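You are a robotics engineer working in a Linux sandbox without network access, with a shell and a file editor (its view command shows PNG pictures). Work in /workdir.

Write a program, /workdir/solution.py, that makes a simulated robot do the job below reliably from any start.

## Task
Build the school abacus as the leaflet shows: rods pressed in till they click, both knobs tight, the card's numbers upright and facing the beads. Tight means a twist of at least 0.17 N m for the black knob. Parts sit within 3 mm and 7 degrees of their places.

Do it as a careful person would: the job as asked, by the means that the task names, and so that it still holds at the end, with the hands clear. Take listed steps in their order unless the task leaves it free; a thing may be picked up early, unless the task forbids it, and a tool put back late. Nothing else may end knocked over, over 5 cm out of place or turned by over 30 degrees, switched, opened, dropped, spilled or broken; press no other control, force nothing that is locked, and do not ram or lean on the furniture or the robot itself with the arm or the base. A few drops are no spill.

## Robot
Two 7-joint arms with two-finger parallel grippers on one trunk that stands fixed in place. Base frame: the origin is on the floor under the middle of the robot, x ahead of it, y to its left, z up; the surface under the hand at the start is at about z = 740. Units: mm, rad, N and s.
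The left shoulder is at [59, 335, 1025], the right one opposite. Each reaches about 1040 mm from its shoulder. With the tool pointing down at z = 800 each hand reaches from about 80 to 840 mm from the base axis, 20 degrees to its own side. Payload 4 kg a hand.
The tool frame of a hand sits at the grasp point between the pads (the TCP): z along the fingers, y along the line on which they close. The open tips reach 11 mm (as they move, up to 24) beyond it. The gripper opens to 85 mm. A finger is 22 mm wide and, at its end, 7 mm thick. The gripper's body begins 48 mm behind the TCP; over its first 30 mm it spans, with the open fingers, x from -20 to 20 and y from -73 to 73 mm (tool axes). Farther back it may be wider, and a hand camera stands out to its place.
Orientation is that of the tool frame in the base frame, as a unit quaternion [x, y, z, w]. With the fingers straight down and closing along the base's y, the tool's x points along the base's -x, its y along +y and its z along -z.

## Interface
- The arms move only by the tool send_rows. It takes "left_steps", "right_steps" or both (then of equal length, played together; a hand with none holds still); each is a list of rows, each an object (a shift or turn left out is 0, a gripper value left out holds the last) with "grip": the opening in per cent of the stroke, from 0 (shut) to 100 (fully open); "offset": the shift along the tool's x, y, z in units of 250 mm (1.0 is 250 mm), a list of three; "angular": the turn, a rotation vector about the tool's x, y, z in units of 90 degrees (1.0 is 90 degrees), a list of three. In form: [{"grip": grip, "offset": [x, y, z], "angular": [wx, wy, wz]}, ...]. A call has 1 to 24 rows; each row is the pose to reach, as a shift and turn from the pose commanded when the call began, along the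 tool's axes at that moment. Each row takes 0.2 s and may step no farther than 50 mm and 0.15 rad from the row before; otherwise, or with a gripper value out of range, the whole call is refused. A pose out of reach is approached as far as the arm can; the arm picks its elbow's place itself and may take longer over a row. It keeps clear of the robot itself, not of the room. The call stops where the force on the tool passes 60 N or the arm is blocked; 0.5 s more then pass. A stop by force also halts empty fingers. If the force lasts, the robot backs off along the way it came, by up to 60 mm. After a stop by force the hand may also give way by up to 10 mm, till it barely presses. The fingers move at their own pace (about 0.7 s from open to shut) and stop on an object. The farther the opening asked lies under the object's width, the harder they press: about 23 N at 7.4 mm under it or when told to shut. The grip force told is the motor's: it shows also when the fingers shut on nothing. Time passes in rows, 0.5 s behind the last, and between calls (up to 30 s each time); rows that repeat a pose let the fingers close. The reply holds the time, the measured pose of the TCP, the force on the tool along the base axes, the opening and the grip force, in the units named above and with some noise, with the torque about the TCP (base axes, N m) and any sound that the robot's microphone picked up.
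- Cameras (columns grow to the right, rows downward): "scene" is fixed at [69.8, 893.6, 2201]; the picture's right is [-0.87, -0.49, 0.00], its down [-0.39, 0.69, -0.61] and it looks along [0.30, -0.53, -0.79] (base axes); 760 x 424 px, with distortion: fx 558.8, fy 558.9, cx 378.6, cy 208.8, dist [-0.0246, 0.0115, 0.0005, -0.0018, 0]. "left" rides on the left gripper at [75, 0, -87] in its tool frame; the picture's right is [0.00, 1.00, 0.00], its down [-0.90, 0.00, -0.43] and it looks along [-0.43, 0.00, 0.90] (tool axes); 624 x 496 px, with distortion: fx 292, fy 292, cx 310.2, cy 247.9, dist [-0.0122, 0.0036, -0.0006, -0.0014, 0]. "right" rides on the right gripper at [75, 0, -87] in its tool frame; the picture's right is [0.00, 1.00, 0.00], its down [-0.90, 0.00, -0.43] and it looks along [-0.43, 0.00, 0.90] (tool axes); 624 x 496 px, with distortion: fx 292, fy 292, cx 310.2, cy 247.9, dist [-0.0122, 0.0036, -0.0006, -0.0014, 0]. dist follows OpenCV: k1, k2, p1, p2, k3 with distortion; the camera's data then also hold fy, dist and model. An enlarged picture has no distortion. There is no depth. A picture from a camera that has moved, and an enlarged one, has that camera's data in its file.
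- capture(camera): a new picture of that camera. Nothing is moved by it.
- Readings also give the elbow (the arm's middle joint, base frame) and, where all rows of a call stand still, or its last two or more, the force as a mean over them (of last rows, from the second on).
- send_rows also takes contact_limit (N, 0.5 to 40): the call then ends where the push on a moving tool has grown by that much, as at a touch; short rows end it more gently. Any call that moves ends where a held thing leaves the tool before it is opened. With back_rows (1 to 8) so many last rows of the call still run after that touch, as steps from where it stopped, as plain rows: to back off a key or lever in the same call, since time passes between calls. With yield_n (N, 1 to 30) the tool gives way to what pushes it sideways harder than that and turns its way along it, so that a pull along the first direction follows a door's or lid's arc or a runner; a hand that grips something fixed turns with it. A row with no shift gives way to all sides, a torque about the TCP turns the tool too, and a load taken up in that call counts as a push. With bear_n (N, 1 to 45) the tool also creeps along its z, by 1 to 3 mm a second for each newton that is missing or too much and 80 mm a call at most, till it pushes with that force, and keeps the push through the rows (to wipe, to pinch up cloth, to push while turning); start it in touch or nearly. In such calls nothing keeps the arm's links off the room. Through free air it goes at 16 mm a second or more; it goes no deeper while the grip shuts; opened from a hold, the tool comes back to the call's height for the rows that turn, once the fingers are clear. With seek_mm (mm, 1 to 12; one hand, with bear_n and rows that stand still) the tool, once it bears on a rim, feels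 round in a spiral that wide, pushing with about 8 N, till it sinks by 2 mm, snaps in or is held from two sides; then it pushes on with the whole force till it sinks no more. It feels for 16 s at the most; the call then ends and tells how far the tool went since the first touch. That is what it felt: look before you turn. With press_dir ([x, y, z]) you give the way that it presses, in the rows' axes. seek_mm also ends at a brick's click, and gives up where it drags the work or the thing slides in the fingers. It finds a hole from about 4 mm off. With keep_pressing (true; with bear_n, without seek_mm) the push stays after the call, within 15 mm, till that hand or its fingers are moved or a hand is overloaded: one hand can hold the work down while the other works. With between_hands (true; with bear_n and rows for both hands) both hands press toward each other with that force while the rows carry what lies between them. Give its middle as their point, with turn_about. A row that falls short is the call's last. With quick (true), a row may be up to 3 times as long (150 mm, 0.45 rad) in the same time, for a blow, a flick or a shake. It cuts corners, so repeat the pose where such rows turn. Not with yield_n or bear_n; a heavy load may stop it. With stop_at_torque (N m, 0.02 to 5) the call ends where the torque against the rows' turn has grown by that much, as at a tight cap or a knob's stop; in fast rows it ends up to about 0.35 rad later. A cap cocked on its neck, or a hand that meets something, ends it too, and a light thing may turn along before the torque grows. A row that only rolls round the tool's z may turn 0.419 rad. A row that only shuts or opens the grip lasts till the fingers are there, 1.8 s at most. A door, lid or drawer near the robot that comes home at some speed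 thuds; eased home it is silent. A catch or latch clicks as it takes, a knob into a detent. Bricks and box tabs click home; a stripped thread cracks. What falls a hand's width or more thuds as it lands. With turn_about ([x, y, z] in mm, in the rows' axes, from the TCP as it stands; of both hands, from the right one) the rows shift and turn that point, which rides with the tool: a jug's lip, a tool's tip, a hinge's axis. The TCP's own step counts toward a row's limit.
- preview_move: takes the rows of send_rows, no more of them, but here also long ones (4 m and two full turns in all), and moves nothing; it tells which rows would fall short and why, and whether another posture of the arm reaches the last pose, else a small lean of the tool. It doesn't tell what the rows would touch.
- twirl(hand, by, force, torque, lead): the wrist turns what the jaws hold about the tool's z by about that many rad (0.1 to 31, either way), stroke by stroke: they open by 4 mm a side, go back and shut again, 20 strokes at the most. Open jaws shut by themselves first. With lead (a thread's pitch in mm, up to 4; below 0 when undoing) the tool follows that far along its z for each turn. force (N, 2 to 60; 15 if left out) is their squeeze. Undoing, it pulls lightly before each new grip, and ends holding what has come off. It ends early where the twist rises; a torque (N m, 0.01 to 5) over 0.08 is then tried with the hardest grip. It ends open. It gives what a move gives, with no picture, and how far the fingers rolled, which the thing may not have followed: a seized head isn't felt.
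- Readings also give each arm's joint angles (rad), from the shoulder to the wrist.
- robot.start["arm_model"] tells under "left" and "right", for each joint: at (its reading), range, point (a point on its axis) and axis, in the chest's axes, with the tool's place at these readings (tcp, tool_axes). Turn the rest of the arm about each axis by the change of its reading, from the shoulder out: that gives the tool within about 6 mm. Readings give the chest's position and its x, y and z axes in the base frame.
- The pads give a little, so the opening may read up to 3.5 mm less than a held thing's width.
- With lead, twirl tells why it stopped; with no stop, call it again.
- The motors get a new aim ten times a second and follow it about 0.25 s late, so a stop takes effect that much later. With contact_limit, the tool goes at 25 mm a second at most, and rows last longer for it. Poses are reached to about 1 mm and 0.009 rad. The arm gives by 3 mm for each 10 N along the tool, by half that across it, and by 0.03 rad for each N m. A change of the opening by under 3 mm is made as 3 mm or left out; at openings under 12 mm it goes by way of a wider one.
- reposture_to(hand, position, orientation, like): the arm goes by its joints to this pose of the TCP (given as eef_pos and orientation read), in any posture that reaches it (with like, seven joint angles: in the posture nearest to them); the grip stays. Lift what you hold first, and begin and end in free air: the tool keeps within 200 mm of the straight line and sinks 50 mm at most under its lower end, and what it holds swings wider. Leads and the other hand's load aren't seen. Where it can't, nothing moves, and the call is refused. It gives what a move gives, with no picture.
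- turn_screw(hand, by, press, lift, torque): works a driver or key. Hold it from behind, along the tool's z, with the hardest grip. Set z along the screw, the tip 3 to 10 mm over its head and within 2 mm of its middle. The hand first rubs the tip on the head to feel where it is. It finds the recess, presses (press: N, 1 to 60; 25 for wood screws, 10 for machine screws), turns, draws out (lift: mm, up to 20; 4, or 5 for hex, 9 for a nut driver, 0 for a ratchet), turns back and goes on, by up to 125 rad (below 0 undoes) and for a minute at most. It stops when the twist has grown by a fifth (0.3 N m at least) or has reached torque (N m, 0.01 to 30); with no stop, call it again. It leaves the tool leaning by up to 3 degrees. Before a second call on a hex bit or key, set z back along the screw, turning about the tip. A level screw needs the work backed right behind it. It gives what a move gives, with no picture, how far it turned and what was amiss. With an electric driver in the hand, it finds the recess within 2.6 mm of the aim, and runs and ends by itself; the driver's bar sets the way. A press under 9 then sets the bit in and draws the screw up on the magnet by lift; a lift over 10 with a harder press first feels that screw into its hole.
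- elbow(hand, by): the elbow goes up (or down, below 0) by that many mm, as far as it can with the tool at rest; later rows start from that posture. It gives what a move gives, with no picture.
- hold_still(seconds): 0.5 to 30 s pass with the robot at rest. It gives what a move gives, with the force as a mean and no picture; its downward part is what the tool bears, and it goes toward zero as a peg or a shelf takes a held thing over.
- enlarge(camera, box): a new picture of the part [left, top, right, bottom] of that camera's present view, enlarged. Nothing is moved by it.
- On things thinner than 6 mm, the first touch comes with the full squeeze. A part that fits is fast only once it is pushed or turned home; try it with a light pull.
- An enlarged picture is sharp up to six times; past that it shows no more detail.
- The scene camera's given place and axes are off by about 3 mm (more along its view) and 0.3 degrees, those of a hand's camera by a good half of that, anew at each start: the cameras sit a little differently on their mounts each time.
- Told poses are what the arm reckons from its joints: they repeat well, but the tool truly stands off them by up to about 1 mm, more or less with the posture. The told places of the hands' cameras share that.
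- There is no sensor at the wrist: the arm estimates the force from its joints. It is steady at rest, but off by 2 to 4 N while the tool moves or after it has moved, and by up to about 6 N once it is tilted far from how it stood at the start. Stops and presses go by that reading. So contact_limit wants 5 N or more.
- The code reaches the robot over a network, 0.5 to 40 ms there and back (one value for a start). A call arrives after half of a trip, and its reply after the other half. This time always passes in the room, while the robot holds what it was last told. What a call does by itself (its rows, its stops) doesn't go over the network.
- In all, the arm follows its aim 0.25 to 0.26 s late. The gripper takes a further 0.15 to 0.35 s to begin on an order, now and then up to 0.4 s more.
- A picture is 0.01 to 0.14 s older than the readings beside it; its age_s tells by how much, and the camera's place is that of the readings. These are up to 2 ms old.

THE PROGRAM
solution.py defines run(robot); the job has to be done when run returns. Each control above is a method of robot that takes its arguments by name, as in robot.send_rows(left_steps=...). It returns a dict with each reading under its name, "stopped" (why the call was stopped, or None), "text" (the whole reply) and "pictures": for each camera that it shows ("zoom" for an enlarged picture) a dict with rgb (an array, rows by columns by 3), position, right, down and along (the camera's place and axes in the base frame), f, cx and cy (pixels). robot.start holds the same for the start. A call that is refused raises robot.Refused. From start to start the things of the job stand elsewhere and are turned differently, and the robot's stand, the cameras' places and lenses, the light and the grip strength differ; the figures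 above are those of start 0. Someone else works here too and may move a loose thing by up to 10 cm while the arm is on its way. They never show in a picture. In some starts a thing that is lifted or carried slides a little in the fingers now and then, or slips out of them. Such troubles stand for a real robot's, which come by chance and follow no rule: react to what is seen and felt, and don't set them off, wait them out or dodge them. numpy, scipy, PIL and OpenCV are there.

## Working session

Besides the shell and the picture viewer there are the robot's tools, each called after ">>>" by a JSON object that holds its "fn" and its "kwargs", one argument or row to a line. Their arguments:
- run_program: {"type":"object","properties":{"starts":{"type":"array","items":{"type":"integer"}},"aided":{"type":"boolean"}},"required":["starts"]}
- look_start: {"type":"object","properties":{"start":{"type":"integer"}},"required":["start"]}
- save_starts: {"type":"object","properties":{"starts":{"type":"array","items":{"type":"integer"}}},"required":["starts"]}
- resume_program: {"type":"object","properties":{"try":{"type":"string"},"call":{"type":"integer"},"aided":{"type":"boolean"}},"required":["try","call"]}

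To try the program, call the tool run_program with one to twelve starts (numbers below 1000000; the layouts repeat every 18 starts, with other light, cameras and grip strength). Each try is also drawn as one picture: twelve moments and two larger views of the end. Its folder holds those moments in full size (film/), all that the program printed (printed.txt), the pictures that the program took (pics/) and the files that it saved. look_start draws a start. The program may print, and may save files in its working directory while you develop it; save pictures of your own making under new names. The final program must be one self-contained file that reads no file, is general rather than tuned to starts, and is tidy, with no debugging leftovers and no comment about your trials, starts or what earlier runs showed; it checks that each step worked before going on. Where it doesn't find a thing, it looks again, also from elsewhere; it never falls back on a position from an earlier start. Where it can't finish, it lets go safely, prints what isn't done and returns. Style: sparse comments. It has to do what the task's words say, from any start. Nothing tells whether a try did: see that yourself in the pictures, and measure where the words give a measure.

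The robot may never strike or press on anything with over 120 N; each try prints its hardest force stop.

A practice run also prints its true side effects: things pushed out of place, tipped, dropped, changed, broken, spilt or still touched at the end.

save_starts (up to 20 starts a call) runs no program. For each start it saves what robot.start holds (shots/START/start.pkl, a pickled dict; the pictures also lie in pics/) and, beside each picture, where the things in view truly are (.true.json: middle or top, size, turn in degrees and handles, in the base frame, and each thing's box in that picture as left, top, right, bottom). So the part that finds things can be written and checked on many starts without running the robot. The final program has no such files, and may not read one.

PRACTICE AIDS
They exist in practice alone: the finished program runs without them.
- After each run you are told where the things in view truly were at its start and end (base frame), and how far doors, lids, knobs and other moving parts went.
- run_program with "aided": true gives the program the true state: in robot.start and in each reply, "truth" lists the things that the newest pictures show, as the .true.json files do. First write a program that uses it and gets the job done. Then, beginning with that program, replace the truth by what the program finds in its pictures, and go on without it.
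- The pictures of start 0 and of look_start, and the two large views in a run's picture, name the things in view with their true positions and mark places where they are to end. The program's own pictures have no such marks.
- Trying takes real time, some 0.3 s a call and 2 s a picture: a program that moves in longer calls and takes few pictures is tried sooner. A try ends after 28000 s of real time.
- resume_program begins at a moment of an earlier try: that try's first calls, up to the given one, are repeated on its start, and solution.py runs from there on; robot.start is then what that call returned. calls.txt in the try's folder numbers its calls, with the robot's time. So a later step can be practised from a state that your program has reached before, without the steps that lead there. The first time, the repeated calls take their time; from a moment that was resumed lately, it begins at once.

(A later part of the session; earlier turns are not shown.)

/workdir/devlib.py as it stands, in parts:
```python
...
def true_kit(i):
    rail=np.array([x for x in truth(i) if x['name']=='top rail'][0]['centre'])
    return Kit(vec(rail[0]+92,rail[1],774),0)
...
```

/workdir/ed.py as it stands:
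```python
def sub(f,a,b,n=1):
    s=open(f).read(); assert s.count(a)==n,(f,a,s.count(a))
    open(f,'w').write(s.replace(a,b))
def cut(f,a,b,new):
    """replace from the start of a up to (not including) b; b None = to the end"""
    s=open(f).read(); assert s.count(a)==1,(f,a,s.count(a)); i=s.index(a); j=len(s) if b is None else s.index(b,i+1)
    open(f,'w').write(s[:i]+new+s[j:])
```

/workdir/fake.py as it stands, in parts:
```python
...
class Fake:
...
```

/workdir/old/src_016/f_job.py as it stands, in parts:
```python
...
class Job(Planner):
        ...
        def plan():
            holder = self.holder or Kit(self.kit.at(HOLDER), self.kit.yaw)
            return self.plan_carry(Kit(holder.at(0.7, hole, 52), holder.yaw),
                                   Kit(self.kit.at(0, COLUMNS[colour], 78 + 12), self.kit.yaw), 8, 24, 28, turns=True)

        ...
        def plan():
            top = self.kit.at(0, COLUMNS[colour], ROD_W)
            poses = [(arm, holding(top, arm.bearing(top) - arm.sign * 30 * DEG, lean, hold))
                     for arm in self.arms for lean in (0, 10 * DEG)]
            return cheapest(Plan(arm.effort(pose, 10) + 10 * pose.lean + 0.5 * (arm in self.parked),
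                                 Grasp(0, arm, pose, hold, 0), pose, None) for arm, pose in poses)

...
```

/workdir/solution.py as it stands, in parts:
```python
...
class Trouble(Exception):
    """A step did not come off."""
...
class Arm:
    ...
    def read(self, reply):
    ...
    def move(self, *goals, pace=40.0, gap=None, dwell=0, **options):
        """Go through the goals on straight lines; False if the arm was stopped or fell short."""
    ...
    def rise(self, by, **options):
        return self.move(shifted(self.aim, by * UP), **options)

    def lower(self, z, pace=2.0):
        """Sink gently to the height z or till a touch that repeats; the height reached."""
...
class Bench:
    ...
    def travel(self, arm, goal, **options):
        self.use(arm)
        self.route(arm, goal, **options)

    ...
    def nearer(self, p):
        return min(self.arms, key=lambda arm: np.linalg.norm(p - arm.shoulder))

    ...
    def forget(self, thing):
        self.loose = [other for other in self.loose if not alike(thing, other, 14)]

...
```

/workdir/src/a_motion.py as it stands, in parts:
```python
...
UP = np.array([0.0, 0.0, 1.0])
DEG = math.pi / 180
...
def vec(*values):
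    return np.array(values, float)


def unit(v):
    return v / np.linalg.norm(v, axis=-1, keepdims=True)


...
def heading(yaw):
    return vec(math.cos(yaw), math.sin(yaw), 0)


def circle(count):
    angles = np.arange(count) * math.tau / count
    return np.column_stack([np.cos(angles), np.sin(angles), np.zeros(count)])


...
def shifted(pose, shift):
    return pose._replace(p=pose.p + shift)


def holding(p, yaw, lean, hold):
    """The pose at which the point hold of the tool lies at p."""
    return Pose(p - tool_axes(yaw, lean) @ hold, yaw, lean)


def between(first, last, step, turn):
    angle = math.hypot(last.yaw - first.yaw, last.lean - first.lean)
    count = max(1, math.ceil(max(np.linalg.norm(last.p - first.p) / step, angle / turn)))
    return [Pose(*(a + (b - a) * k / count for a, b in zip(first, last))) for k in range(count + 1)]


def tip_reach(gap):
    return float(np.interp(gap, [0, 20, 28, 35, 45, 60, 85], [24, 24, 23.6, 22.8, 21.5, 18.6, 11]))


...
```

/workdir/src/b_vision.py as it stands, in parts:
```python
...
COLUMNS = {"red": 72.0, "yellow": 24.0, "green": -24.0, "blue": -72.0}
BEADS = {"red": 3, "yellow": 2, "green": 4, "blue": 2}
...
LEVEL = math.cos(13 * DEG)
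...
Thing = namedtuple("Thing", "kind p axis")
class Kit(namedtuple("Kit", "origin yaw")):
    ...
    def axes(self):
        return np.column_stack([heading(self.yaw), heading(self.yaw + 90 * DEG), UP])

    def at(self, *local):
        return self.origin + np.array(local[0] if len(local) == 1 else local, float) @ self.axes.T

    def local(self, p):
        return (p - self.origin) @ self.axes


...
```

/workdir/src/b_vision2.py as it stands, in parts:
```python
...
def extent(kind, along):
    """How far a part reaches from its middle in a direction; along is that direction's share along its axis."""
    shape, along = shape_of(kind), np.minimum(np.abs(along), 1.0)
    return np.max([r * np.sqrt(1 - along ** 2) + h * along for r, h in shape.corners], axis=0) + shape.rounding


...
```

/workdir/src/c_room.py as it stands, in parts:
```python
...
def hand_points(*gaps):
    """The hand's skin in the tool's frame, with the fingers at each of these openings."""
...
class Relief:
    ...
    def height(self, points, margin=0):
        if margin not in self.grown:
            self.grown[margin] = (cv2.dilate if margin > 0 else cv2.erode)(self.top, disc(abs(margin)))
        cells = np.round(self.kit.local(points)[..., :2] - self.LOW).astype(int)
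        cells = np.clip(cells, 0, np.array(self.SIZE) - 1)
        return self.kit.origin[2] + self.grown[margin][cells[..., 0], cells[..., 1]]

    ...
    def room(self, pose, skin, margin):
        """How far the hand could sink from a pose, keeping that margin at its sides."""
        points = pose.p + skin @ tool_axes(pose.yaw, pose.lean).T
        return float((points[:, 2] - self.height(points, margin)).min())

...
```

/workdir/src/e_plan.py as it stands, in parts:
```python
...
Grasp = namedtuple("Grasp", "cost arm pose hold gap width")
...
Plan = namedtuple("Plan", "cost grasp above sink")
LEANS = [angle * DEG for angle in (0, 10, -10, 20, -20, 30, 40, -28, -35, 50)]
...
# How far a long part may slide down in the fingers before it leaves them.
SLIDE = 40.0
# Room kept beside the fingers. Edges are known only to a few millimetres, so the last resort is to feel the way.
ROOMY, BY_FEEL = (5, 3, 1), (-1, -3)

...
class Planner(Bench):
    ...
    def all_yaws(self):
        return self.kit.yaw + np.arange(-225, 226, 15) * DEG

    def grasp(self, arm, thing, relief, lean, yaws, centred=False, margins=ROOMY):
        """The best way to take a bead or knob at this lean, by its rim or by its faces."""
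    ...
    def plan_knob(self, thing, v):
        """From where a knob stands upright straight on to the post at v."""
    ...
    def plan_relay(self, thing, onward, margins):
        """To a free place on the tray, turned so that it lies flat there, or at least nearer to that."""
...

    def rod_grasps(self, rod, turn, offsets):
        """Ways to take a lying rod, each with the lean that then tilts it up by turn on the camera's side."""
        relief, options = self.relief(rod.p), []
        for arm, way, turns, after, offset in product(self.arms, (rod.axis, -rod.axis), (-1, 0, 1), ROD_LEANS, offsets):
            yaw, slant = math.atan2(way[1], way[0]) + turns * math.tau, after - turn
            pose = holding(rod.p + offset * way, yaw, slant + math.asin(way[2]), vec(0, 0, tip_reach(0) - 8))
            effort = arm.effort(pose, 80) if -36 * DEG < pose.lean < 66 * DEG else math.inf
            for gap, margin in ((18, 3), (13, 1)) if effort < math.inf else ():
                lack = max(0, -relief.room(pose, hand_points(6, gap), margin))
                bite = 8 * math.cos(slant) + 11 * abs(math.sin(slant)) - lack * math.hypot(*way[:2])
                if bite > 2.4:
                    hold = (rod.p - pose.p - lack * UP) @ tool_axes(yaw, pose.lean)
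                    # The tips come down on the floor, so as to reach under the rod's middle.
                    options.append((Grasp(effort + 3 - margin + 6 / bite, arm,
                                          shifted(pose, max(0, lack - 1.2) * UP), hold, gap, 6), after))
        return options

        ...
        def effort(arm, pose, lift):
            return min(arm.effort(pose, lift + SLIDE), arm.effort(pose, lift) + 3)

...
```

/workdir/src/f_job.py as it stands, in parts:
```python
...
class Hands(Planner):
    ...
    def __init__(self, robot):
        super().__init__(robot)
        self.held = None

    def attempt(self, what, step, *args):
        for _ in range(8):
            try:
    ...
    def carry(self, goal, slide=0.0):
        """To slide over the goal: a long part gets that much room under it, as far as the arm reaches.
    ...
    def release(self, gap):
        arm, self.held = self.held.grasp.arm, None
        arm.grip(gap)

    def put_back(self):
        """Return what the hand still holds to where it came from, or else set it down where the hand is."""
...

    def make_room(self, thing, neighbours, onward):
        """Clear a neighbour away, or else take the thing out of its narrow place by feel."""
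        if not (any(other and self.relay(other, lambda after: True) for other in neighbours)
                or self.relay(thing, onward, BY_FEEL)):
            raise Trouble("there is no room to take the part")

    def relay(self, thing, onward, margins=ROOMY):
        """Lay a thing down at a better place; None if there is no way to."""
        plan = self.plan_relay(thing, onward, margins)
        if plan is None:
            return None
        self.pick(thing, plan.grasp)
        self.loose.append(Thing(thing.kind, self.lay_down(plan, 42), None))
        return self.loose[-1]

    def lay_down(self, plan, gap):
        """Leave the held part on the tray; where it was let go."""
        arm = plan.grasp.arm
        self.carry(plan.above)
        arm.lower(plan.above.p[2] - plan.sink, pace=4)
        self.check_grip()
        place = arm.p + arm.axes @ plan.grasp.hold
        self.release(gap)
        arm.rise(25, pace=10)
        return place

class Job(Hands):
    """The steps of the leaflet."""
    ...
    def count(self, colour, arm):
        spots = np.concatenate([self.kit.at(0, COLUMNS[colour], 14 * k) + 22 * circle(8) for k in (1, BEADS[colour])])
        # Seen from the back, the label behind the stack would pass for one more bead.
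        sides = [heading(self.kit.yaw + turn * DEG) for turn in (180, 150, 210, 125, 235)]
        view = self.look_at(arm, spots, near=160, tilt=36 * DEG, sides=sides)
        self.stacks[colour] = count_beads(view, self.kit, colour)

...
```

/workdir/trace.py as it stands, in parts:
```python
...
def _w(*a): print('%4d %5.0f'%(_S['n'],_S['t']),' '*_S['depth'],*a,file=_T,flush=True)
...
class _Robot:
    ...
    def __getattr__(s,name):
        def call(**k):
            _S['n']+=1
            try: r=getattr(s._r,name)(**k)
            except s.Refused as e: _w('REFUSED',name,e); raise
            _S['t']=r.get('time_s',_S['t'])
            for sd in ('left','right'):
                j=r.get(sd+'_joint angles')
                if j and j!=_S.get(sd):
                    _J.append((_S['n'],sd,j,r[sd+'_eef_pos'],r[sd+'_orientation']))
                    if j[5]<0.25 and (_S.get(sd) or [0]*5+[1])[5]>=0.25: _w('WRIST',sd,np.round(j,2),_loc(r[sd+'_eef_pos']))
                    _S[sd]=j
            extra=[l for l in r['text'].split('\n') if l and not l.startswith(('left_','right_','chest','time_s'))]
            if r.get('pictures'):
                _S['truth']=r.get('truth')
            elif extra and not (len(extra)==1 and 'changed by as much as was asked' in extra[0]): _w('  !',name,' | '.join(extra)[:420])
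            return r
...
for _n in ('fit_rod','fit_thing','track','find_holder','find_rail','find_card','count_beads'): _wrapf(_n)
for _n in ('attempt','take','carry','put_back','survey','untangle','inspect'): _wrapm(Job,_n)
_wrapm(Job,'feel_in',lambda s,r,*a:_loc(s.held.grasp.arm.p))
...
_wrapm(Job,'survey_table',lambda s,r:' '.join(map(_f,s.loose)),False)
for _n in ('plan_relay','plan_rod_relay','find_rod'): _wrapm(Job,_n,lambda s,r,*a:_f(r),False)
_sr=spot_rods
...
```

View /workdir/tmp/a.png

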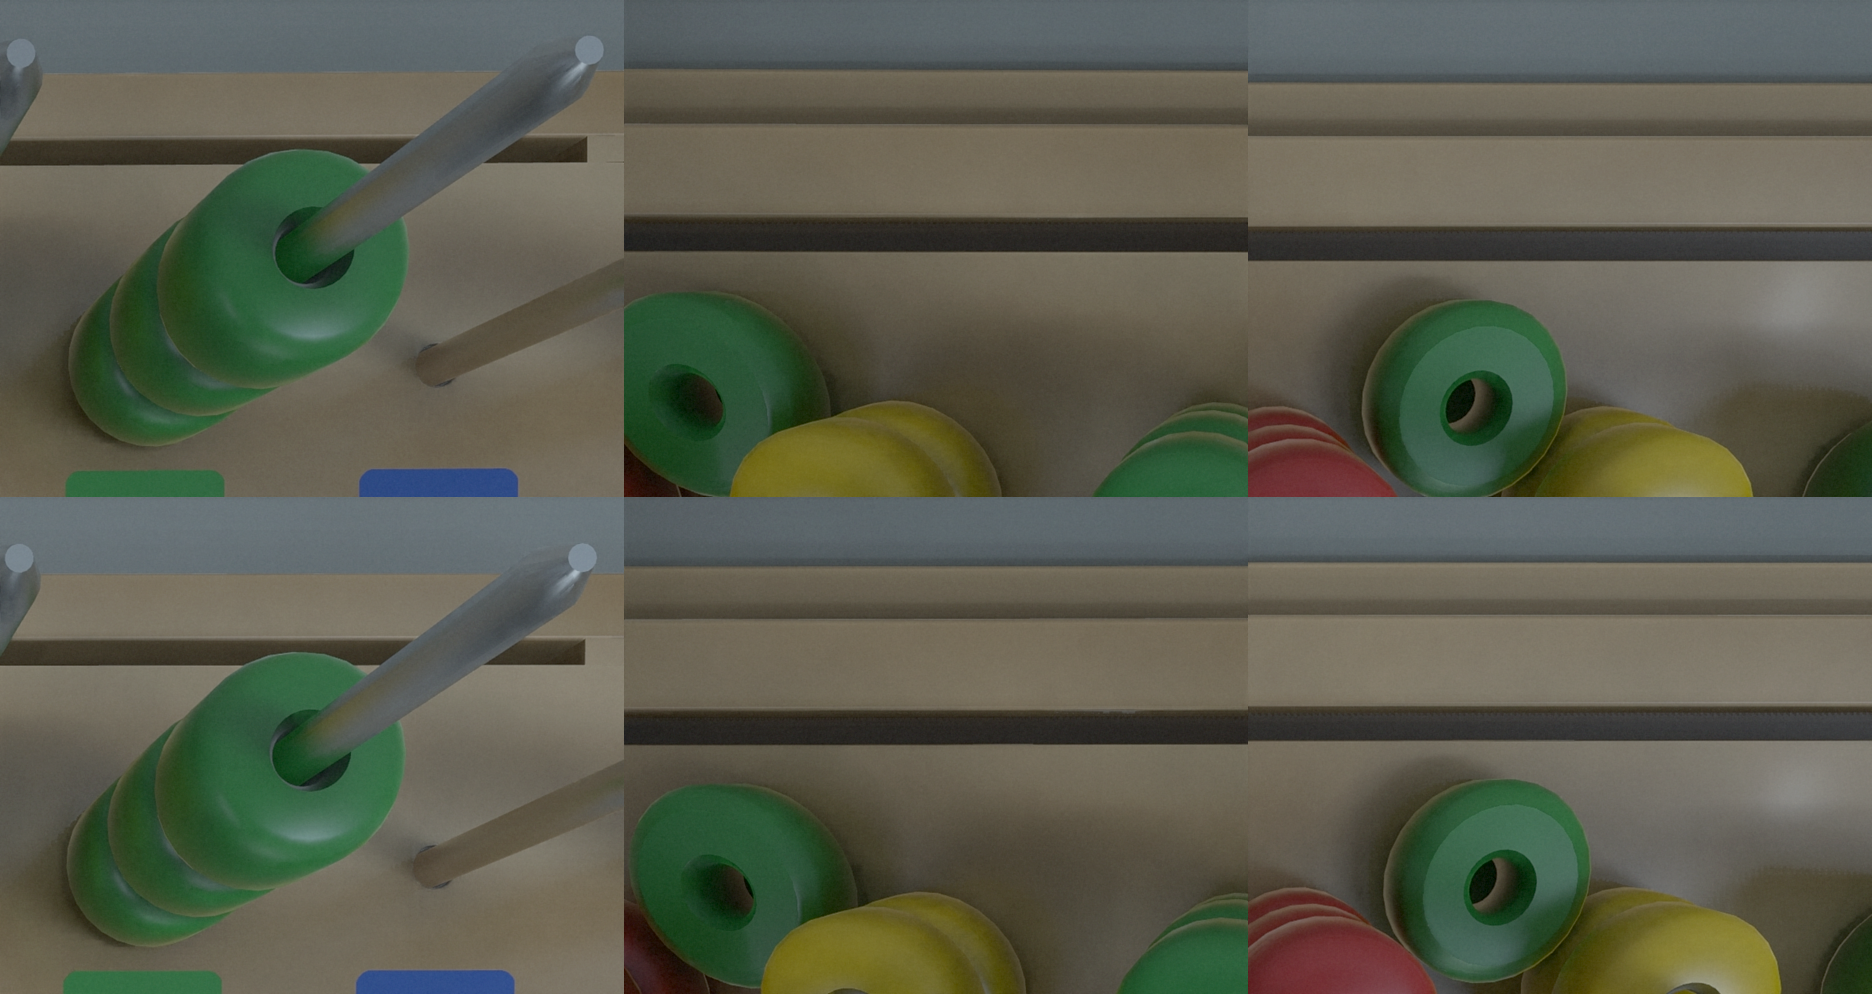

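```bash
cd /workdir && cat exp_drop.py | head -60; python3 - <<'EOF'
from ed import *
sub('src/e_plan.py','''    def rod_grasps(self, rod, turn, offsets):''','''    def plan_drag(self, thing):
        """To slide a part toward the open with the shut fingers on its top; above is where they end."""
        relief, plans = self.relief(thing.p, thing), []
        top = thing.p + extent(thing.kind, thing.axis[2]) * UP + 9 * unit(UP - thing.axis[2] * thing.axis + 1e-9) * (1, 1, 0)
        for way in circle(16) @ self.kit.axes.T:
            path = thing.p + np.outer(np.linspace(6, DRAG, 7), way)
            if relief.height(path, 10).max() > thing.p[2] - 2:
                continue
            around = relief.height(path[-1] + np.concatenate([22 * circle(16), 36 * circle(16)]))
            crowding = np.clip(around - thing.p[2] + 6, 0, 25).mean()
            spot = vec(*(thing.p + 4 * way)[:2], top[2]) if abs(thing.axis[2]) > LEVEL else top
            for arm, yaw, lean in product(self.arms, self.all_yaws()[::2], LEANS[:6]):
                pose = holding(spot, yaw, lean, vec(-9 * np.sign(lean), 0, tip_reach(0)))
                end = shifted(pose, DRAG * way)
                cost = crowding + max(arm.effort(pose, 60), arm.effort(end, 60)) + abs(lean) / (20 * DEG)
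                plans.append(Plan(cost, Grasp(0, arm, pose, None, 0, 0), end, 0))
        return next((plan for plan in sorted(plans, key=lambda plan: plan.cost) if plan.cost < math.inf and all(
            relief.room(pose, hand_points(0), 1) > 3 for pose in between(plan.grasp.pose, plan.above, 8, 1))), None)

    def rod_grasps(self, rod, turn, offsets):''')
sub('src/e_plan.py','''SLIDE = 40.0
''','''SLIDE = 40.0
DRAG = 20.0
''')
EOF
cat > t_drag.py <<'EOF'
from fake import *
seed=int(sys.argv[1]); rng=np.random.default_rng(seed); t0=time.time(); n={}
while time.time()-t0<float(sys.argv[2]):
    i=int(rng.integers(18)); job=Job(Fake(i)); kit=job.kit=true_kit(i); job.rods=set(COLUMNS); job.spare_rods=()
    knob=rng.random()<0.2; order=list(COLUMNS); c=4 if knob else int(rng.integers(1,4))
    for col in order[:c]: job.stacks[col]=BEADS[col]
    if not knob: job.stacks[order[c]]=int(rng.integers(BEADS[order[c]]))
    job.rail_on=knob; kind='knob' if knob else order[c]
    edge=rng.random()<0.3; R=job.relief()
    for _ in range(2000):
        u,v=rng.uniform(-28,40),rng.uniform(-135,135)
        p=kit.at(u,v,0); h=R.height(p); ax=heading(rng.uniform(0,6.3)) if edge else UP
        if h>779: continue
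        if edge:
            side=np.cross(ax,UP); pts=p+np.array([a*side+b*ax for a in (-10,0,10) for b in (-(7 if knob else 5),0,(7 if knob else 5))])
            ok=R.height(pts).max()<=h
        else: ok=R.height(p,11)<=h
        if ok: break
    th=Thing(kind,vec(p[0],p[1],h+extent(kind,ax[2])),ax); 
    direct=(lambda t:job.plan_knob(t,118.)) if knob else job.plan_bead
    tag=''; info=[]
    for step in range(4):
        job.loose=[th]
        if (th.axis[2]>LEVEL and direct(th)) or job.plan_relay(th,direct,ROOMY): tag+='g'; break
        t1=time.time(); d=job.plan_drag(th)
        if d is None: tag+='F' if job.plan_relay(th,direct,BY_FEEL) else 'N'; break
        tag+='d'; q=th.p+d.above.p-d.grasp.pose.p; info.append('->%s l%.0f c%.1f %.1fs'%(kit.local(q)[:2].round(),d.above.lean/DEG,d.cost,time.time()-t1))
        th=Thing(kind,vec(*q[:2],R.height(q,3)+extent(kind,th.axis[2])),th.axis)
    n[tag]=n.get(tag,0)+1
    if tag!='g': print(tag,i,kind,job.stacks[kind] if not knob else '',np.round([u,v]),'edge %.0f'%(math.atan2(ax[1],ax[0])/DEG) if edge else 'flat',*info,flush=True)
print(n)
EOF
(python3 t_drag.py 1 300 > tmp/d1.txt 2>&1 &); python3 t_drag.py 2 300 > tmp/d2.txt 2>&1; sleep 12; cat tmp/d1.txt tmp/d2.txt | sort | awk '!/^dg/ || NR%4==0' | cut -c1-200
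```

```text
_c0=Job.carry; _done=set()
def _carry(s,goal,slide=0.0):
    arm=s.held.grasp.arm
    if s.held.socket==26 and len(s.rods) not in _done and (len(s.rods)+int(s.kit.origin[0]*1000))%2 and (abs(s.kit.local(goal.p)[0])<20 or np.random.default_rng(int(s.kit.origin[1]*1000)%9973+len(s.rods)).random()<0.5):
        _done.add(len(s.rods)); rng=np.random.default_rng(int(abs(s.kit.origin[0]*1000))+len(s.rods))
        load=s.held.load; load=np.concatenate([load,load-slide*arm.aim_axes[2]])
        stops=[arm.aim]+s.way(arm,shifted(goal,slide*UP),load,None)
        path=[p for a,b in zip(stops,stops[1:]) for p in between(a,b,35,0.125)[1:]]
        k=int(rng.integers(1,len(path)+1)); rows=[arm.row(p,None if j<k-2 else 14) for j,p in enumerate(path[:k+2])]
        arm.read(s.robot.send_rows(**{arm.side+'_steps':rows[:24]})); arm.resync(); arm.grip(0); _w('DROPPED',k,len(path),_loc(arm.p))
        raise Dropped('on purpose')
    return _c0(s,goal,slide)
Job.carry=_carry
_t0=Job.take
def _take(s,grasp,*a):
    _t0(s,grasp,*a)
Job.take=_take
_f0=Job.feel_in
def _feel(s,*a):
    arm=s.held.grasp.arm; r=s.robot.capture(camera=arm.side); T=[t for t in r.get('truth',[]) if 'rod' in t['name']]
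    p=arm.p+arm.axes@s.held.grasp.hold
    T=[t for t in T if np.linalg.norm(p-t['centre'])<30]
    _w('HELD',[(np.round(t['centre']-p,1),t['tilt'],t['foot_top_z']) for t in T])
    return _f0(s,*a)
Job.feel_in=_feel
F 0 green 1 [ -3. -55.] flat
F 0 yellow 1 [-20. 107.] flat
F 10 green 0 [-11. 105.] edge 28
F 10 green 2 [-14. -58.] edge 113
F 10 yellow 0 [-5. -4.] flat
F 10 yellow 1 [ -7. -41.] flat
F 12 blue 0 [  4. -51.] flat
F 12 green 2 [  7. -91.] flat
F 12 yellow 0 [  4. -91.] flat
F 14 yellow 0 [ 15. -37.] flat
F 14 yellow 0 [ 18. -21.] flat
F 15 blue 0 [-16. -86.] edge -142
F 15 blue 1 [-15. -50.] edge -5
F 16 green 2 [ 23. 102.] flat
F 16 knob  [ 27. -10.] flat
F 16 yellow 1 [  7. -52.] flat
F 17 knob  [-27.  48.] edge 39
F 17 yellow 0 [14. 35.] edge 1
F 2 green 0 [ 1. -3.] flat
F 2 green 0 [ 5. 47.] edge -74
F 2 yellow 0 [  9. -46.] flat
F 2 yellow 1 [ 12. -99.] flat
F 3 green 1 [  7. -53.] flat
F 3 knob  [-21.  40.] edge 173
F 3 yellow 1 [ 12. -85.] flat
F 4 blue 1 [-20. -60.] edge 128
F 4 green 0 [-3. -6.] flat
F 5 green 3 [ 15. -82.] edge 88
F 6 blue 0 [  8. -92.] flat
F 7 green 1 [ 19. 106.] edge 87
F 7 yellow 1 [ 11. -98.] flat
F 8 blue 0 [ 18. -60.] flat
F 8 green 1 [-13. -94.] flat
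F 9 blue 0 [ 20. 104.] flat
N 1 knob  [31. 98.] edge 64
N 10 blue 0 [-18.  94.] flat
N 14 blue 0 [16. 49.] flat
N 14 blue 1 [ 18. -49.] flat
N 15 knob  [  23. -124.] flat
N 15 knob  [ 31. -98.] edge 153
N 15 knob  [23. 58.] flat
N 8 green 3 [-16.  -1.] flat
N 9 blue 1 [-15.  47.] edge -154
ddg 3 green 1 [-18.  -1.] flat ->[-38.  -1.] l30 c3.9 0.4s ->[-56.   6.] l0 c2.2 0.1s
ddg 9 blue 1 [-26.  99.] edge 119 ->[-45. 107.] l20 c1.0 0.4s ->[-63. 114.] l0 c3.8 0.1s
dg 12 green 2 [  25. -100.] flat ->[  45. -100.] l0 c0.7 0.5s
dg 16 blue 1 [ -20. -101.] flat ->[-39. -93.] l30 c2.3 0.3s
{'g': 127, 'F': 15, 'N': 5, 'dg': 6, 'ddg': 1}
{'g': 131, 'F': 19, 'dg': 4, 'N': 4, 'ddg': 1}
```

```bash
cd /workdir && python3 - <<'EOF'
from ed import *
cut('src/e_plan.py','    def plan_drag(','    def rod_grasps(','''    def plan_drag(self, thing):
        """To slide a part toward the open with the shut fingers on its top; above is where they end."""
        relief, plans = self.relief(thing.p, thing), []
        flat, top = abs(thing.axis[2]) > LEVEL, thing.p + extent(thing.kind, thing.axis[2]) * UP
        for way in circle(16) @ self.kit.axes.T:
            path = thing.p + np.outer(np.linspace(6, DRAG, 7), way)
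            if relief.height(path, 10).max() > thing.p[2] - 2:
                continue
            around = relief.height(path[-1] + np.concatenate([22 * circle(16), 36 * circle(16)]))
            crowding = np.clip(around - thing.p[2] + 6, 0, 25).mean()
            spot = top + (6.5 * way if flat else -9 * thing.axis[2] * unit(thing.axis * (1, 1, 0)))
            for arm, yaw, lean in product(self.arms, self.all_yaws(), LEANS[:6]):
                # A leaning hand touches with its lowest edge.
                for across in [-math.copysign(10, lean)] if lean else (0, 9, -9):
                    pose = holding(spot, yaw, lean, vec(across, 0, tip_reach(0)))
                    cost = crowding + arm.effort(pose, 60) + abs(lean) / (20 * DEG) + abs(across) / 10
                    plans.append(Plan(cost, Grasp(0, arm, pose, None, 0, 0), shifted(pose, DRAG * way), 0))
        plans = sorted((plan for plan in plans if plan.cost < math.inf), key=lambda plan: plan.cost)
        return next((plan for margin in (3, 1, -1) for plan in plans if plan.grasp.arm.effort(plan.above, 60) < math.inf
                     and all(relief.room(pose, hand_points(0), margin) > 3
                             for pose in between(plan.grasp.pose, plan.above, 8, 1))), None)

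''')
EOF
(python3 t_drag.py 1 400 > tmp/d1.txt 2>&1 &); python3 t_drag.py 2 400 > tmp/d2.txt 2>&1; sleep 15; cat tmp/d1.txt tmp/d2.txt | sort | cut -c1-200
```

```text
F 10 green 0 [-11. 105.] edge 28
F 12 blue 0 [  4. -51.] flat
F 12 green 2 [  7. -91.] flat
F 12 yellow 0 [  4. -91.] flat
F 16 yellow 1 [  7. -52.] flat
F 2 blue 1 [  9. -98.] flat
F 2 green 0 [ 1. -3.] flat
F 2 green 0 [ 5. 47.] edge -74
F 3 green 1 [  7. -53.] flat
F 3 knob  [-21.  40.] edge 173
F 4 green 0 [-3. -6.] flat
F 6 blue 0 [  8. -92.] flat
N 2 green 3 [-14. 106.] edge -159
dF 3 green 1 [-18.  -1.] flat ->[-36.   6.] l0 c2.9 0.4s
ddg 10 knob  [-27.   5.] edge 46 ->[-46.  13.] l0 c2.4 0.6s ->[-66.  13.] l0 c1.7 0.3s
ddg 14 blue 1 [ 33. -80.] flat ->[ 53. -80.] l10 c1.9 0.8s ->[ 73. -80.] l20 c3.4 0.1s
ddg 15 knob  [  23. -124.] flat ->[  30. -142.] l0 c3.8 1.3s ->[  30. -162.] l0 c1.5 0.4s
ddg 17 knob  [-27.  48.] edge 39 ->[-47.  48.] l0 c1.7 0.5s ->[-67.  48.] l0 c1.0 0.3s
ddg 9 blue 1 [-26.  99.] edge 119 ->[-45. 107.] l0 c0.9 0.6s ->[-63. 114.] l0 c3.8 0.2s
dg 0 green 1 [ -3. -55.] flat ->[-21. -47.] l30 c6.1 1.6s
dg 0 yellow 1 [-19.  98.] flat ->[-33. 113.] l0 c2.5 0.5s
dg 0 yellow 1 [-20. 107.] flat ->[-38. 115.] l0 c1.7 0.4s
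dg 1 knob  [31. 98.] edge 64 ->[51. 98.] l0 c1.0 0.6s
dg 1 yellow 0 [24. 53.] edge 46 ->[44. 53.] l0 c2.1 0.7s
dg 10 blue 0 [-18.  94.] flat ->[-32. 108.] l0 c2.5 0.4s
dg 10 green 2 [-14. -58.] edge 113 ->[-33. -66.] l0 c0.9 0.5s
dg 10 yellow 0 [-5. -4.] flat ->[-24.   4.] l30 c4.1 1.4s
dg 10 yellow 1 [ -7. -41.] flat ->[-26. -49.] l30 c4.1 2.3s
dg 12 green 0 [-17. -94.] flat ->[-32. -80.] l0 c0.9 0.6s
dg 12 green 2 [  25. -100.] flat ->[  43. -107.] l0 c0.2 0.7s
dg 13 blue 1 [18. 46.] flat ->[37. 53.] l0 c3.2 0.4s
dg 14 blue 0 [-17. -92.] flat ->[-35. -84.] l0 c1.7 0.6s
dg 14 blue 0 [16. 49.] flat ->[34. 42.] l0 c3.2 0.3s
dg 14 blue 0 [18. 87.] edge 48 ->[38. 87.] l0 c2.5 1.4s
dg 14 blue 1 [ 18. -49.] flat ->[ 32. -35.] l0 c5.5 0.6s
dg 14 yellow 0 [ 15. -37.] flat ->[ 29. -23.] l0 c1.7 0.7s
dg 14 yellow 0 [ 18. -21.] flat ->[ 25. -39.] l0 c1.7 0.7s
dg 15 blue 0 [-13. -91.] flat ->[-33. -91.] l30 c4.1 1.1s
dg 15 blue 0 [-16. -86.] edge -142 ->[-30. -72.] l0 c1.2 2.3s
dg 15 blue 1 [ 27. -98.] flat ->[  46. -106.] l10 c1.6 0.6s
dg 15 blue 1 [-15. -50.] edge -5 ->[-29. -64.] l0 c2.7 0.7s
dg 15 knob  [ 31. -98.] edge 153 ->[ 51. -98.] l10 c1.9 1.4s
dg 15 knob  [23. 58.] flat ->[42. 65.] l0 c3.5 0.6s
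dg 16 blue 1 [ -20. -101.] flat ->[ -40. -101.] l0 c1.7 0.5s
dg 16 green 0 [21. 51.] flat ->[41. 51.] l10 c3.2 0.8s
dg 16 green 2 [ 23. 102.] flat ->[ 31. 120.] l0 c3.7 0.6s
dg 16 green 3 [36. 84.] flat ->[ 44. 103.] l10 c1.5 0.8s
dg 16 knob  [ 27. -10.] flat ->[ 41. -24.] l0 c4.4 0.6s
dg 16 yellow 1 [19. 44.] flat ->[39. 44.] l10 c4.0 0.9s
dg 17 yellow 0 [14. 35.] edge 1 ->[28. 21.] l0 c0.9 0.4s
dg 2 blue 0 [23. 48.] edge 161 ->[41. 40.] l0 c1.5 0.4s
dg 2 green 3 [ 13. -59.] flat ->[ 32. -67.] l0 c0.9 0.5s
dg 2 yellow 0 [  9. -46.] flat ->[ 29. -46.] l-20 c4.0 2.8s
dg 2 yellow 1 [ 12. -99.] flat ->[ 31. -91.] l0 c1.7 1.9s
dg 3 blue 1 [-20.  -2.] flat ->[-39.   6.] l0 c3.2 0.5s
dg 3 blue 1 [-22. -94.] flat ->[-40. -87.] l0 c1.3 0.5s
dg 3 green 1 [-19.  99.] flat ->[-33. 114.] l0 c2.5 0.5s
dg 3 yellow 1 [ 12. -85.] flat ->[ 31. -77.] l0 c0.9 1.5s
dg 4 blue 1 [-20. -60.] edge 128 ->[-40. -60.] l0 c1.3 0.4s
dg 4 green 3 [ 21. -55.] flat ->[ 29. -73.] l0 c0.9 0.7s
dg 5 green 2 [17. 49.] edge 126 ->[36. 41.] l0 c3.1 0.9s
dg 5 green 3 [ 15. -82.] edge 88 ->[ 29. -68.] l0 c0.9 2.2s
dg 6 blue 0 [-20.   3.] flat ->[-39.  11.] l0 c2.5 0.5s
dg 6 blue 1 [-19. 100.] flat ->[-33. 114.] l0 c2.5 0.4s
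dg 6 green 0 [-12. -90.] flat ->[-30. -83.] l30 c3.3 2.0s
dg 6 knob  [25. 41.] edge -55 ->[45. 41.] l0 c2.4 0.9s
dg 7 green 1 [ 19. 106.] edge 87 ->[ 39. 106.] l0 c1.7 1.0s
dg 7 yellow 1 [ 11. -98.] flat ->[ 31. -98.] l0 c3.3 1.8s
dg 8 blue 0 [ 18. -60.] flat ->[ 38. -60.] l0 c1.7 0.6s
dg 8 green 1 [-13. -94.] flat ->[ -31. -102.] l30 c3.3 1.8s
dg 8 green 3 [-16.  -1.] flat ->[-35.   6.] l0 c3.2 0.4s
dg 9 blue 0 [ 20. 104.] flat ->[ 40. 104.] l0 c1.7 0.5s
dg 9 blue 1 [-15.  47.] edge -154 ->[-34.  55.] l0 c3.1 0.9s
{'g': 155, 'dg': 28, 'ddg': 3, 'F': 4, 'dF': 1}
{'g': 170, 'dg': 26, 'F': 8, 'ddg': 2, 'N': 1}
```

```bash
cd /workdir && python3 - <<'EOF'
from ed import *
cut('src/f_job.py','    def make_room(','    def relay(','''    def make_room(self, thing, neighbours, onward):
        """Clear a neighbour away, or else get the thing out of its narrow place, by a drag and by feel in turn."""
        if any(other and self.relay(other, lambda after: True) for other in neighbours):
            return
        ways = [lambda: self.drag(thing), lambda: self.relay(thing, onward, BY_FEEL)]
        self.drag_first = not self.drag_first
        if not any(way() for way in (ways if self.drag_first else reversed(ways))):
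            raise Trouble("there is no room to take the part")

    def drag(self, thing):
        """Slide a thing toward the open under the shut fingers; None if there is no way to."""
        plan = self.plan_drag(thing)
        if plan is None:
            return None
        arm, start = plan.grasp.arm, plan.grasp.pose
        shift = plan.above.p - start.p
        self.travel(arm, shifted(start, 15 * UP), gap=0)
        arm.lower(start.p[2] - 5)
        arm.move(shifted(arm.aim, shift - UP), pace=2.5, contact_limit=15)
        arm.rise(25, pace=8)
        self.forget(thing)
        self.loose.append(Thing(thing.kind, thing.p + shift, None))
        return self.loose[-1]

''')
sub('src/f_job.py','''        self.held = None

    def attempt''','''        self.held = None
        self.drag_first = False

    def attempt''')
sub('trace.py',"('attempt','take','carry','put_back','survey','untangle','inspect')","('attempt','take','carry','put_back','survey','untangle','inspect','drag')")
sub('trace.py',"('plan_relay','plan_rod_relay','find_rod')","('plan_relay','plan_rod_relay','find_rod','plan_drag')")
sub('trace.py',"if l and not l.startswith(('left_','right_','chest','time_s'))]","if l and not l.startswith(('left_','right_','chest','time_s')) and 'joints allow' not in l]")
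EOF
cat > exp_base.py <<'EOF'

def run(robot):
    job=Job(robot); job.attempt('kit',job.set_up)
    rng=np.random.default_rng(int(abs(job.kit.origin[0]*1e5))%99991)
    for c in COLUMNS: job.attempt('rod',job.stand_rod,c)
    for c in COLUMNS: job.attempt('press',job.press_rod,c)
    first=['yellow','green','green','blue'][int(rng.integers(4))]; order=list(COLUMNS); drops=0
    def where(kind):
        seen={}
        for e in _LOG[n0:]:
            for t in e['truth'] or []:
                q=job.kit.local(np.array(t['centre'],float))
                if t['name']==kind+' bead' and np.hypot(q[0],q[1]-COLUMNS[kind])>6: return '%s t%s'%(q.round(),t['tilt'])
        return 'unseen or on its rod'
    for c in order:
        for k in range(BEADS[c]-1): job.attempt('bead',job.thread_bead,c,k+1)
        if order.index(c)>=order.index(first):
            plan=job.attempt('fetch',job.fetch,c,job.plan_bead); ok=True
            for _ in range(6):
                if drops>=NDROP: break
                drops+=1; arm=plan.grasp.arm
                u,v=rng.uniform(-22,28),rng.uniform(COLUMNS[c]-25,105)
                goal=plan.above._replace(p=plan.above.p+job.kit.at(u,v,0)-job.kit.at(0,COLUMNS[c],0)+13*UP)
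                try: job.carry(goal)
                except Trouble as e: print('carry',e)
                job.release(40); robot.hold_still(seconds=1); n0=len(_LOG); _w('DROP',drops,c,round(u),round(v)); t0=_S['t']
                job.oriented.clear(); job.surveyed=False
                job.count(c,job.nearer(job.kit.at(0,COLUMNS[c],0)))
                if job.stacks[c]>=BEADS[c]: print('drop',drops,c,'counted as on its rod:',where(c)); ok=None; break
                try: plan=job.attempt('recover',job.fetch,c,job.plan_bead); print('drop',drops,c,where(c),'ok %.0f s'%(_S['t']-t0))
                except Trouble: print('drop',drops,c,where(c),'FAILED at call',_S['n']); ok=False; break
            if ok: job.put_back(); job.surveyed=False
            if drops>=NDROP or c=='blue': break
            if not ok: continue
        job.attempt('bead',job.thread_bead,c,BEADS[c])
EOF
(cat src/*.py; echo "NDROP=10"; cat exp_base.py trace.py) > solution.py; python3 -c "import ast;ast.parse(open('solution.py').read())"; awk 'length>120' src/*.py
```

```text
(no output)
```

>>> {"fn": "run_program", "kwargs": {
  "starts": [132,133,134,135,136,137,138,139,140,141,142,143],
  "aided": true
}}

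```text
start 132: the program crashed; ended at 442 s after 251 calls; force stops 0; side effects: none; picture: runs/044_start132/film.png
truly, at the start (base frame, mm): red bead middle [606.0, 497.0, 759.0], turned 81.0 degrees; red bead middle [771.0, 492.0, 747.0], turned -155.0 degrees; red bead middle [527.0, 558.0, 747.0], turned 63.0 degrees; yellow bead middle [448.0, 466.0, 747.0], turned 68.0 degrees; yellow bead middle [733.0, 117.0, 759.0], turned -175.0 degrees; green bead middle [768.0, 363.0, 747.0], turned -169.0 degrees; green bead middle [708.0, 481.0, 759.0], turned 11.0 degrees; green bead middle [737.0, 216.0, 759.0], turned -162.0 degrees; green bead middle [458.0, 367.0, 753.0], turned -77.0 degrees; blue bead middle [459.0, 326.0, 752.0], turned -40.0 degrees; blue bead middle [654.0, 374.0, 759.0], turned 96.0 degrees; top rail middle [510.0, 140.0, 765.0], turned -90.0 degrees; number card middle [693.0, -130.0, 814.0], turned -90.0 degrees; steel rod middle [517.0, -61.0, 798.0], turned -90.0 degrees; steel rod middle [517.0, -107.0, 798.0], turned -90.0 degrees; steel rod middle [517.0, -154.0, 798.0], turned -90.0 degrees
truly, at the end (base frame, mm): red bead middle [600.0, 212.0, 781.0], turned 71.0 degrees; red bead middle [600.0, 212.0, 809.0], turned -98.0 degrees; red bead middle [600.0, 212.0, 795.0], turned 69.0 degrees; yellow bead middle [600.0, 163.0, 781.0], turned 25.0 degrees; yellow bead middle [600.0, 163.0, 795.0], turned 100.0 degrees; green bead middle [600.0, 116.0, 809.0], turned -154.0 degrees; green bead middle [601.0, 116.0, 781.0], turned 13.0 degrees; green bead middle [600.0, 116.0, 795.0], turned -172.0 degrees; green bead middle [458.0, 367.0, 753.0], turned -77.0 degrees; blue bead middle [459.0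, 326.0, 752.0], turned -40.0 degrees; blue bead middle [654.0, 374.0, 759.0], turned 96.0 degrees; top rail middle [510.0, 140.0, 765.0], turned -90.0 degrees; number card middle [695.0, -130.0, 814.0], turned -90.0 degrees; steel rod middle [601.0, 212.0, 806.0], turned -75.0 degrees; steel rod middle [601.0, 164.0, 806.0], turned -75.0 degrees; steel rod middle [601.0, 116.0, 806.0], turned -75.0 degrees
ay(thing, direct) or self.make_room(thing, neighbours, direct)
                                         ~~~~~~~~~~~~~~^^^^^^^^^^^^^^^^^^^^^^^^^^^
  File "solution.py", line 1524, in make_room
    if not any(way() for way in (ways if self.drag_first else reversed(ways))):
           ~~~^^^^^^^^^^^^^^^^^^^^^^^^^^^^^^^^^^^^^^^^^^^^^^^^^^^^^^^^^^^^^^^^
  File "solution.py", line 1524, in <genexpr>
    if not any(way() for way in (ways if self.drag_first else reversed(ways))):
               ~~~^^
  File "solution.py", line 1522, in <lambda>
    ways = [lambda: self.drag(thing), lambda: self.relay(thing, onward, BY_FEEL)]
                    ~~~~~~~~~^^^^^^^
  File "solution.py", line 1928, in g
    try: r=f(s,*a,**k)
           ~^^^^^^^^^^
  File "solution.py", line 1529, in drag
    plan = self.plan_drag(thing)
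  File "solution.py", line 1931, in g
    if post and not (name=='survey_table' and _S['n']==n0): _w(name,'=',post(s,r,*a))
                                                                        ~~~~^^^^^^^^
  File "solution.py", line 1941, in <lambda>
    for _n in ('plan_relay','plan_rod_relay','find_rod','plan_drag'): _wrapm(Job,_n,lambda s,r,*a:_f(r),False)
                                                                                                  ~~^^^
  File "solution.py", line 1872, in _f
    if isinstance(x,Plan): return 'P[c%.1f %s above %s sink %s]'%(x.cost,_f(x.grasp),_f(x.above),x.sink and round(x.sink))
                                                                         ~~^^^^^^^^^
  File "solution.py", line 1871, in _f
    if isinstance(x,Grasp): return 'G[%s c%.1f %s hold%s gap%s]'%(x.arm.side[0],x.cost,_f(x.pose),np.round(x.hold,1),x.gap)
                                                                                                  ~~~~~~~~^^^^^^^^^^
    return _wrapfunc(a, 'round', decimals=decimals, out=out)
    return _wrapit(obj, method, *args, **kwds)
    result = getattr(arr, method)(*args, **kwds)
TypeError: unsupported operand type(s) for *: 'NoneType' and 'float'

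start 133: the program crashed; ended at 708 s after 395 calls; force stops 0; side effects: none; picture: runs/044_start133/film.png
truly, at the start (base frame, mm): red bead middle [590.0, 489.0, 747.0], turned -120.0 degrees; red bead middle [766.0, 309.0, 747.0], turned 118.0 degrees; red bead middle [452.0, 258.0, 747.0], turned 110.0 degrees; yellow bead middle [634.0, 331.0, 759.0], turned 12.0 degrees; yellow bead middle [664.0, 483.0, 753.0], turned 12.0 degrees; green bead middle [805.0, 395.0, 747.0], turned 142.0 degrees; green bead middle [662.0, 280.0, 759.0], turned -31.0 degrees; green bead middle [506.0, 395.0, 759.0], turned 113.0 degrees; green bead middle [450.0, 457.0, 747.0], turned -21.0 degrees; blue bead middle [731.0, 49.0, 759.0], turned 98.0 degrees; blue bead middle [687.0, 369.0, 759.0], turned 159.0 degrees; top rail middle [510.0, 90.0, 765.0], turned -90.0 degrees; number card middle [693.0, -180.0, 814.0], turned -90.0 degrees; steel rod middle [517.0, -111.0, 798.0], turned -90.0 degrees; steel rod middle [517.0, -157.0, 798.0], turned -90.0 degrees; steel rod middle [517.0, -204.0, 798.0], turned -90.0 degrees
truly, at the end (base frame, mm): red bead middle [601.0, 162.0, 781.0], turned -113.0 degrees; red bead middle [602.0, 162.0, 809.0], turned 22.0 degrees; red bead middle [602.0, 161.0, 795.0], turned 69.0 degrees; yellow bead middle [602.0, 113.0, 781.0], turned 12.0 degrees; yellow bead middle [602.0, 113.0, 795.0], turned -48.0 degrees; green bead middle [602.0, 66.0, 823.0], turned 140.0 degrees; green bead middle [602.0, 66.0, 781.0], turned -34.0 degrees; green bead middle [601.0, 65.0, 795.0], turned 113.0 degrees; green bead middle [601.0, 65.0, 809.0], turned -53.0 degrees; blue bead middle [614.0, -11.0, 781.0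], turned -174.0 degrees; blue bead middle [601.0, 18.0, 781.0], turned 141.0 degrees; top rail middle [510.0, 90.0, 765.0], turned -90.0 degrees; number card middle [695.0, -180.0, 814.0], turned -90.0 degrees; steel rod middle [601.0, 161.0, 806.0], turned -60.0 degrees; steel rod middle [602.0, 113.0, 806.0], turned -120.0 degrees; steel rod middle [602.0, 65.0, 806.0], turned -90.0 degrees
ay(thing, direct) or self.make_room(thing, neighbours, direct)
                                         ~~~~~~~~~~~~~~^^^^^^^^^^^^^^^^^^^^^^^^^^^
  File "solution.py", line 1524, in make_room
    if not any(way() for way in (ways if self.drag_first else reversed(ways))):
           ~~~^^^^^^^^^^^^^^^^^^^^^^^^^^^^^^^^^^^^^^^^^^^^^^^^^^^^^^^^^^^^^^^^
  File "solution.py", line 1524, in <genexpr>
    if not any(way() for way in (ways if self.drag_first else reversed(ways))):
               ~~~^^
  File "solution.py", line 1522, in <lambda>
    ways = [lambda: self.drag(thing), lambda: self.relay(thing, onward, BY_FEEL)]
                    ~~~~~~~~~^^^^^^^
  File "solution.py", line 1928, in g
    try: r=f(s,*a,**k)
           ~^^^^^^^^^^
  File "solution.py", line 1529, in drag
    plan = self.plan_drag(thing)
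  File "solution.py", line 1931, in g
    if post and not (name=='survey_table' and _S['n']==n0): _w(name,'=',post(s,r,*a))
                                                                        ~~~~^^^^^^^^
  File "solution.py", line 1941, in <lambda>
    for _n in ('plan_relay','plan_rod_relay','find_rod','plan_drag'): _wrapm(Job,_n,lambda s,r,*a:_f(r),False)
                                                                                                  ~~^^^
  File "solution.py", line 1872, in _f
    if isinstance(x,Plan): return 'P[c%.1f %s above %s sink %s]'%(x.cost,_f(x.grasp),_f(x.above),x.sink and round(x.sink))
                                                                         ~~^^^^^^^^^
  File "solution.py", line 1871, in _f
    if isinstance(x,Grasp): return 'G[%s c%.1f %s hold%s gap%s]'%(x.arm.side[0],x.cost,_f(x.pose),np.round(x.hold,1),x.gap)
                                                                                                  ~~~~~~~~^^^^^^^^^^
    return _wrapfunc(a, 'round', decimals=decimals, out=out)
    return _wrapit(obj, method, *args, **kwds)
    result = getattr(arr, method)(*args, **kwds)
TypeError: unsupported operand type(s) for *: 'NoneType' and 'float'

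start 134: the program ran to its end; ended at 1575 s after 969 calls; force stops 0; side effects: bead green on the floor; picture: runs/044_start134/film.png
truly, at the start (base frame, mm): red bead middle [403.0, 22.0, 747.0], turned 143.0 degrees; red bead middle [726.0, 124.0, 747.0], turned 30.0 degrees; red bead middle [492.0, 338.0, 747.0], turned 62.0 degrees; yellow bead middle [518.0, 288.0, 759.0], turned -149.0 degrees; yellow bead middle [439.0, 208.0, 759.0], turned -14.0 degrees; green bead middle [738.0, 218.0, 747.0], turned -133.0 degrees; green bead middle [436.0, 357.0, 747.0], turned 53.0 degrees; green bead middle [648.0, 292.0, 759.0], turned -101.0 degrees; green bead middle [587.0, 355.0, 747.0], turned -111.0 degrees; blue bead middle [409.0, 290.0, 752.0], turned 107.0 degrees; blue bead middle [643.0, 134.0, 759.0], turned -57.0 degrees; top rail middle [460.0, -60.0, 765.0], turned -90.0 degrees; number card middle [643.0, -330.0, 814.0], turned -90.0 degrees; steel rod middle [467.0, -261.0, 798.0], turned -90.0 degrees; steel rod middle [467.0, -307.0, 798.0], turned -90.0 degrees; steel rod middle [467.0, -354.0, 798.0], turned -90.0 degrees
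truly, at the end (base frame, mm): red bead middle [551.0, 12.0, 781.0], turned -140.0 degrees; red bead middle [551.0, 12.0, 809.0], turned 78.0 degrees; red bead middle [551.0, 12.0, 795.0], turned 69.0 degrees; yellow bead middle [551.0, -37.0, 781.0], turned -156.0 degrees; yellow bead middle [572.0, -45.0, 786.0], turned -173.0 degrees; green bead middle [551.0, -84.0, 795.0], turned 57.0 degrees; green bead middle [551.0, -84.0, 809.0], turned -112.0 degrees; green bead middle [552.0, -85.0, 781.0], turned -114.0 degrees; blue bead middle [551.0, -108.0, 787.0], turned 134.0 degrees; blue bead middle [551.0, -132.0, 781.0], turned -52.0 degrees; top rail middle [460.0, -60.0, 765.0], turned -90.0 degrees; number card middle [646.0, -330.0, 814.0], turned -90.0 degrees; steel rod middle [551.0, 12.0, 806.0], turned -101.0 degrees; steel rod middle [551.0, -36.0, 806.0], turned -90.0 degrees; steel rod middle [551.0, -84.0, 806.0], turned -90.0 degrees; steel rod middle [551.0, -132.0, 806.0], turned -91.0 degrees
drop 1 yellow [-54. -86.  -9.] t90 ok 70 s
recover: no yellow part is to be seen
recover: no yellow part is to be seen
recover: no yellow part is to be seen
recover: no yellow part is to be seen
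recover: no yellow part is to be seen
recover: no yellow part is to be seen
recover: no yellow part is to be seen
recover: no yellow part is to be seen
drop 2 yellow [22. 15. 12.] t134 FAILED at call 504
drop 3 green [ 84. 110. -15.] t180 ok 66 s
recover: no green part is to be seen
recover: no green part is to be seen
recover: no green part is to be seen
recover: no green part is to be seen
recover: no green part is to be seen
recover: no green part is to be seen
recover: no green part is to be seen
recover: no green part is to be seen
drop 4 green unseen or on its rod FAILED at call 905
drop 5 blue counted as on its rod: unseen or on its rod
real 1430 sim 1575.4 calls 969

start 135: the program crashed; ended at 795 s after 452 calls; force stops 0; side effects: none; picture: runs/044_start135/film.png
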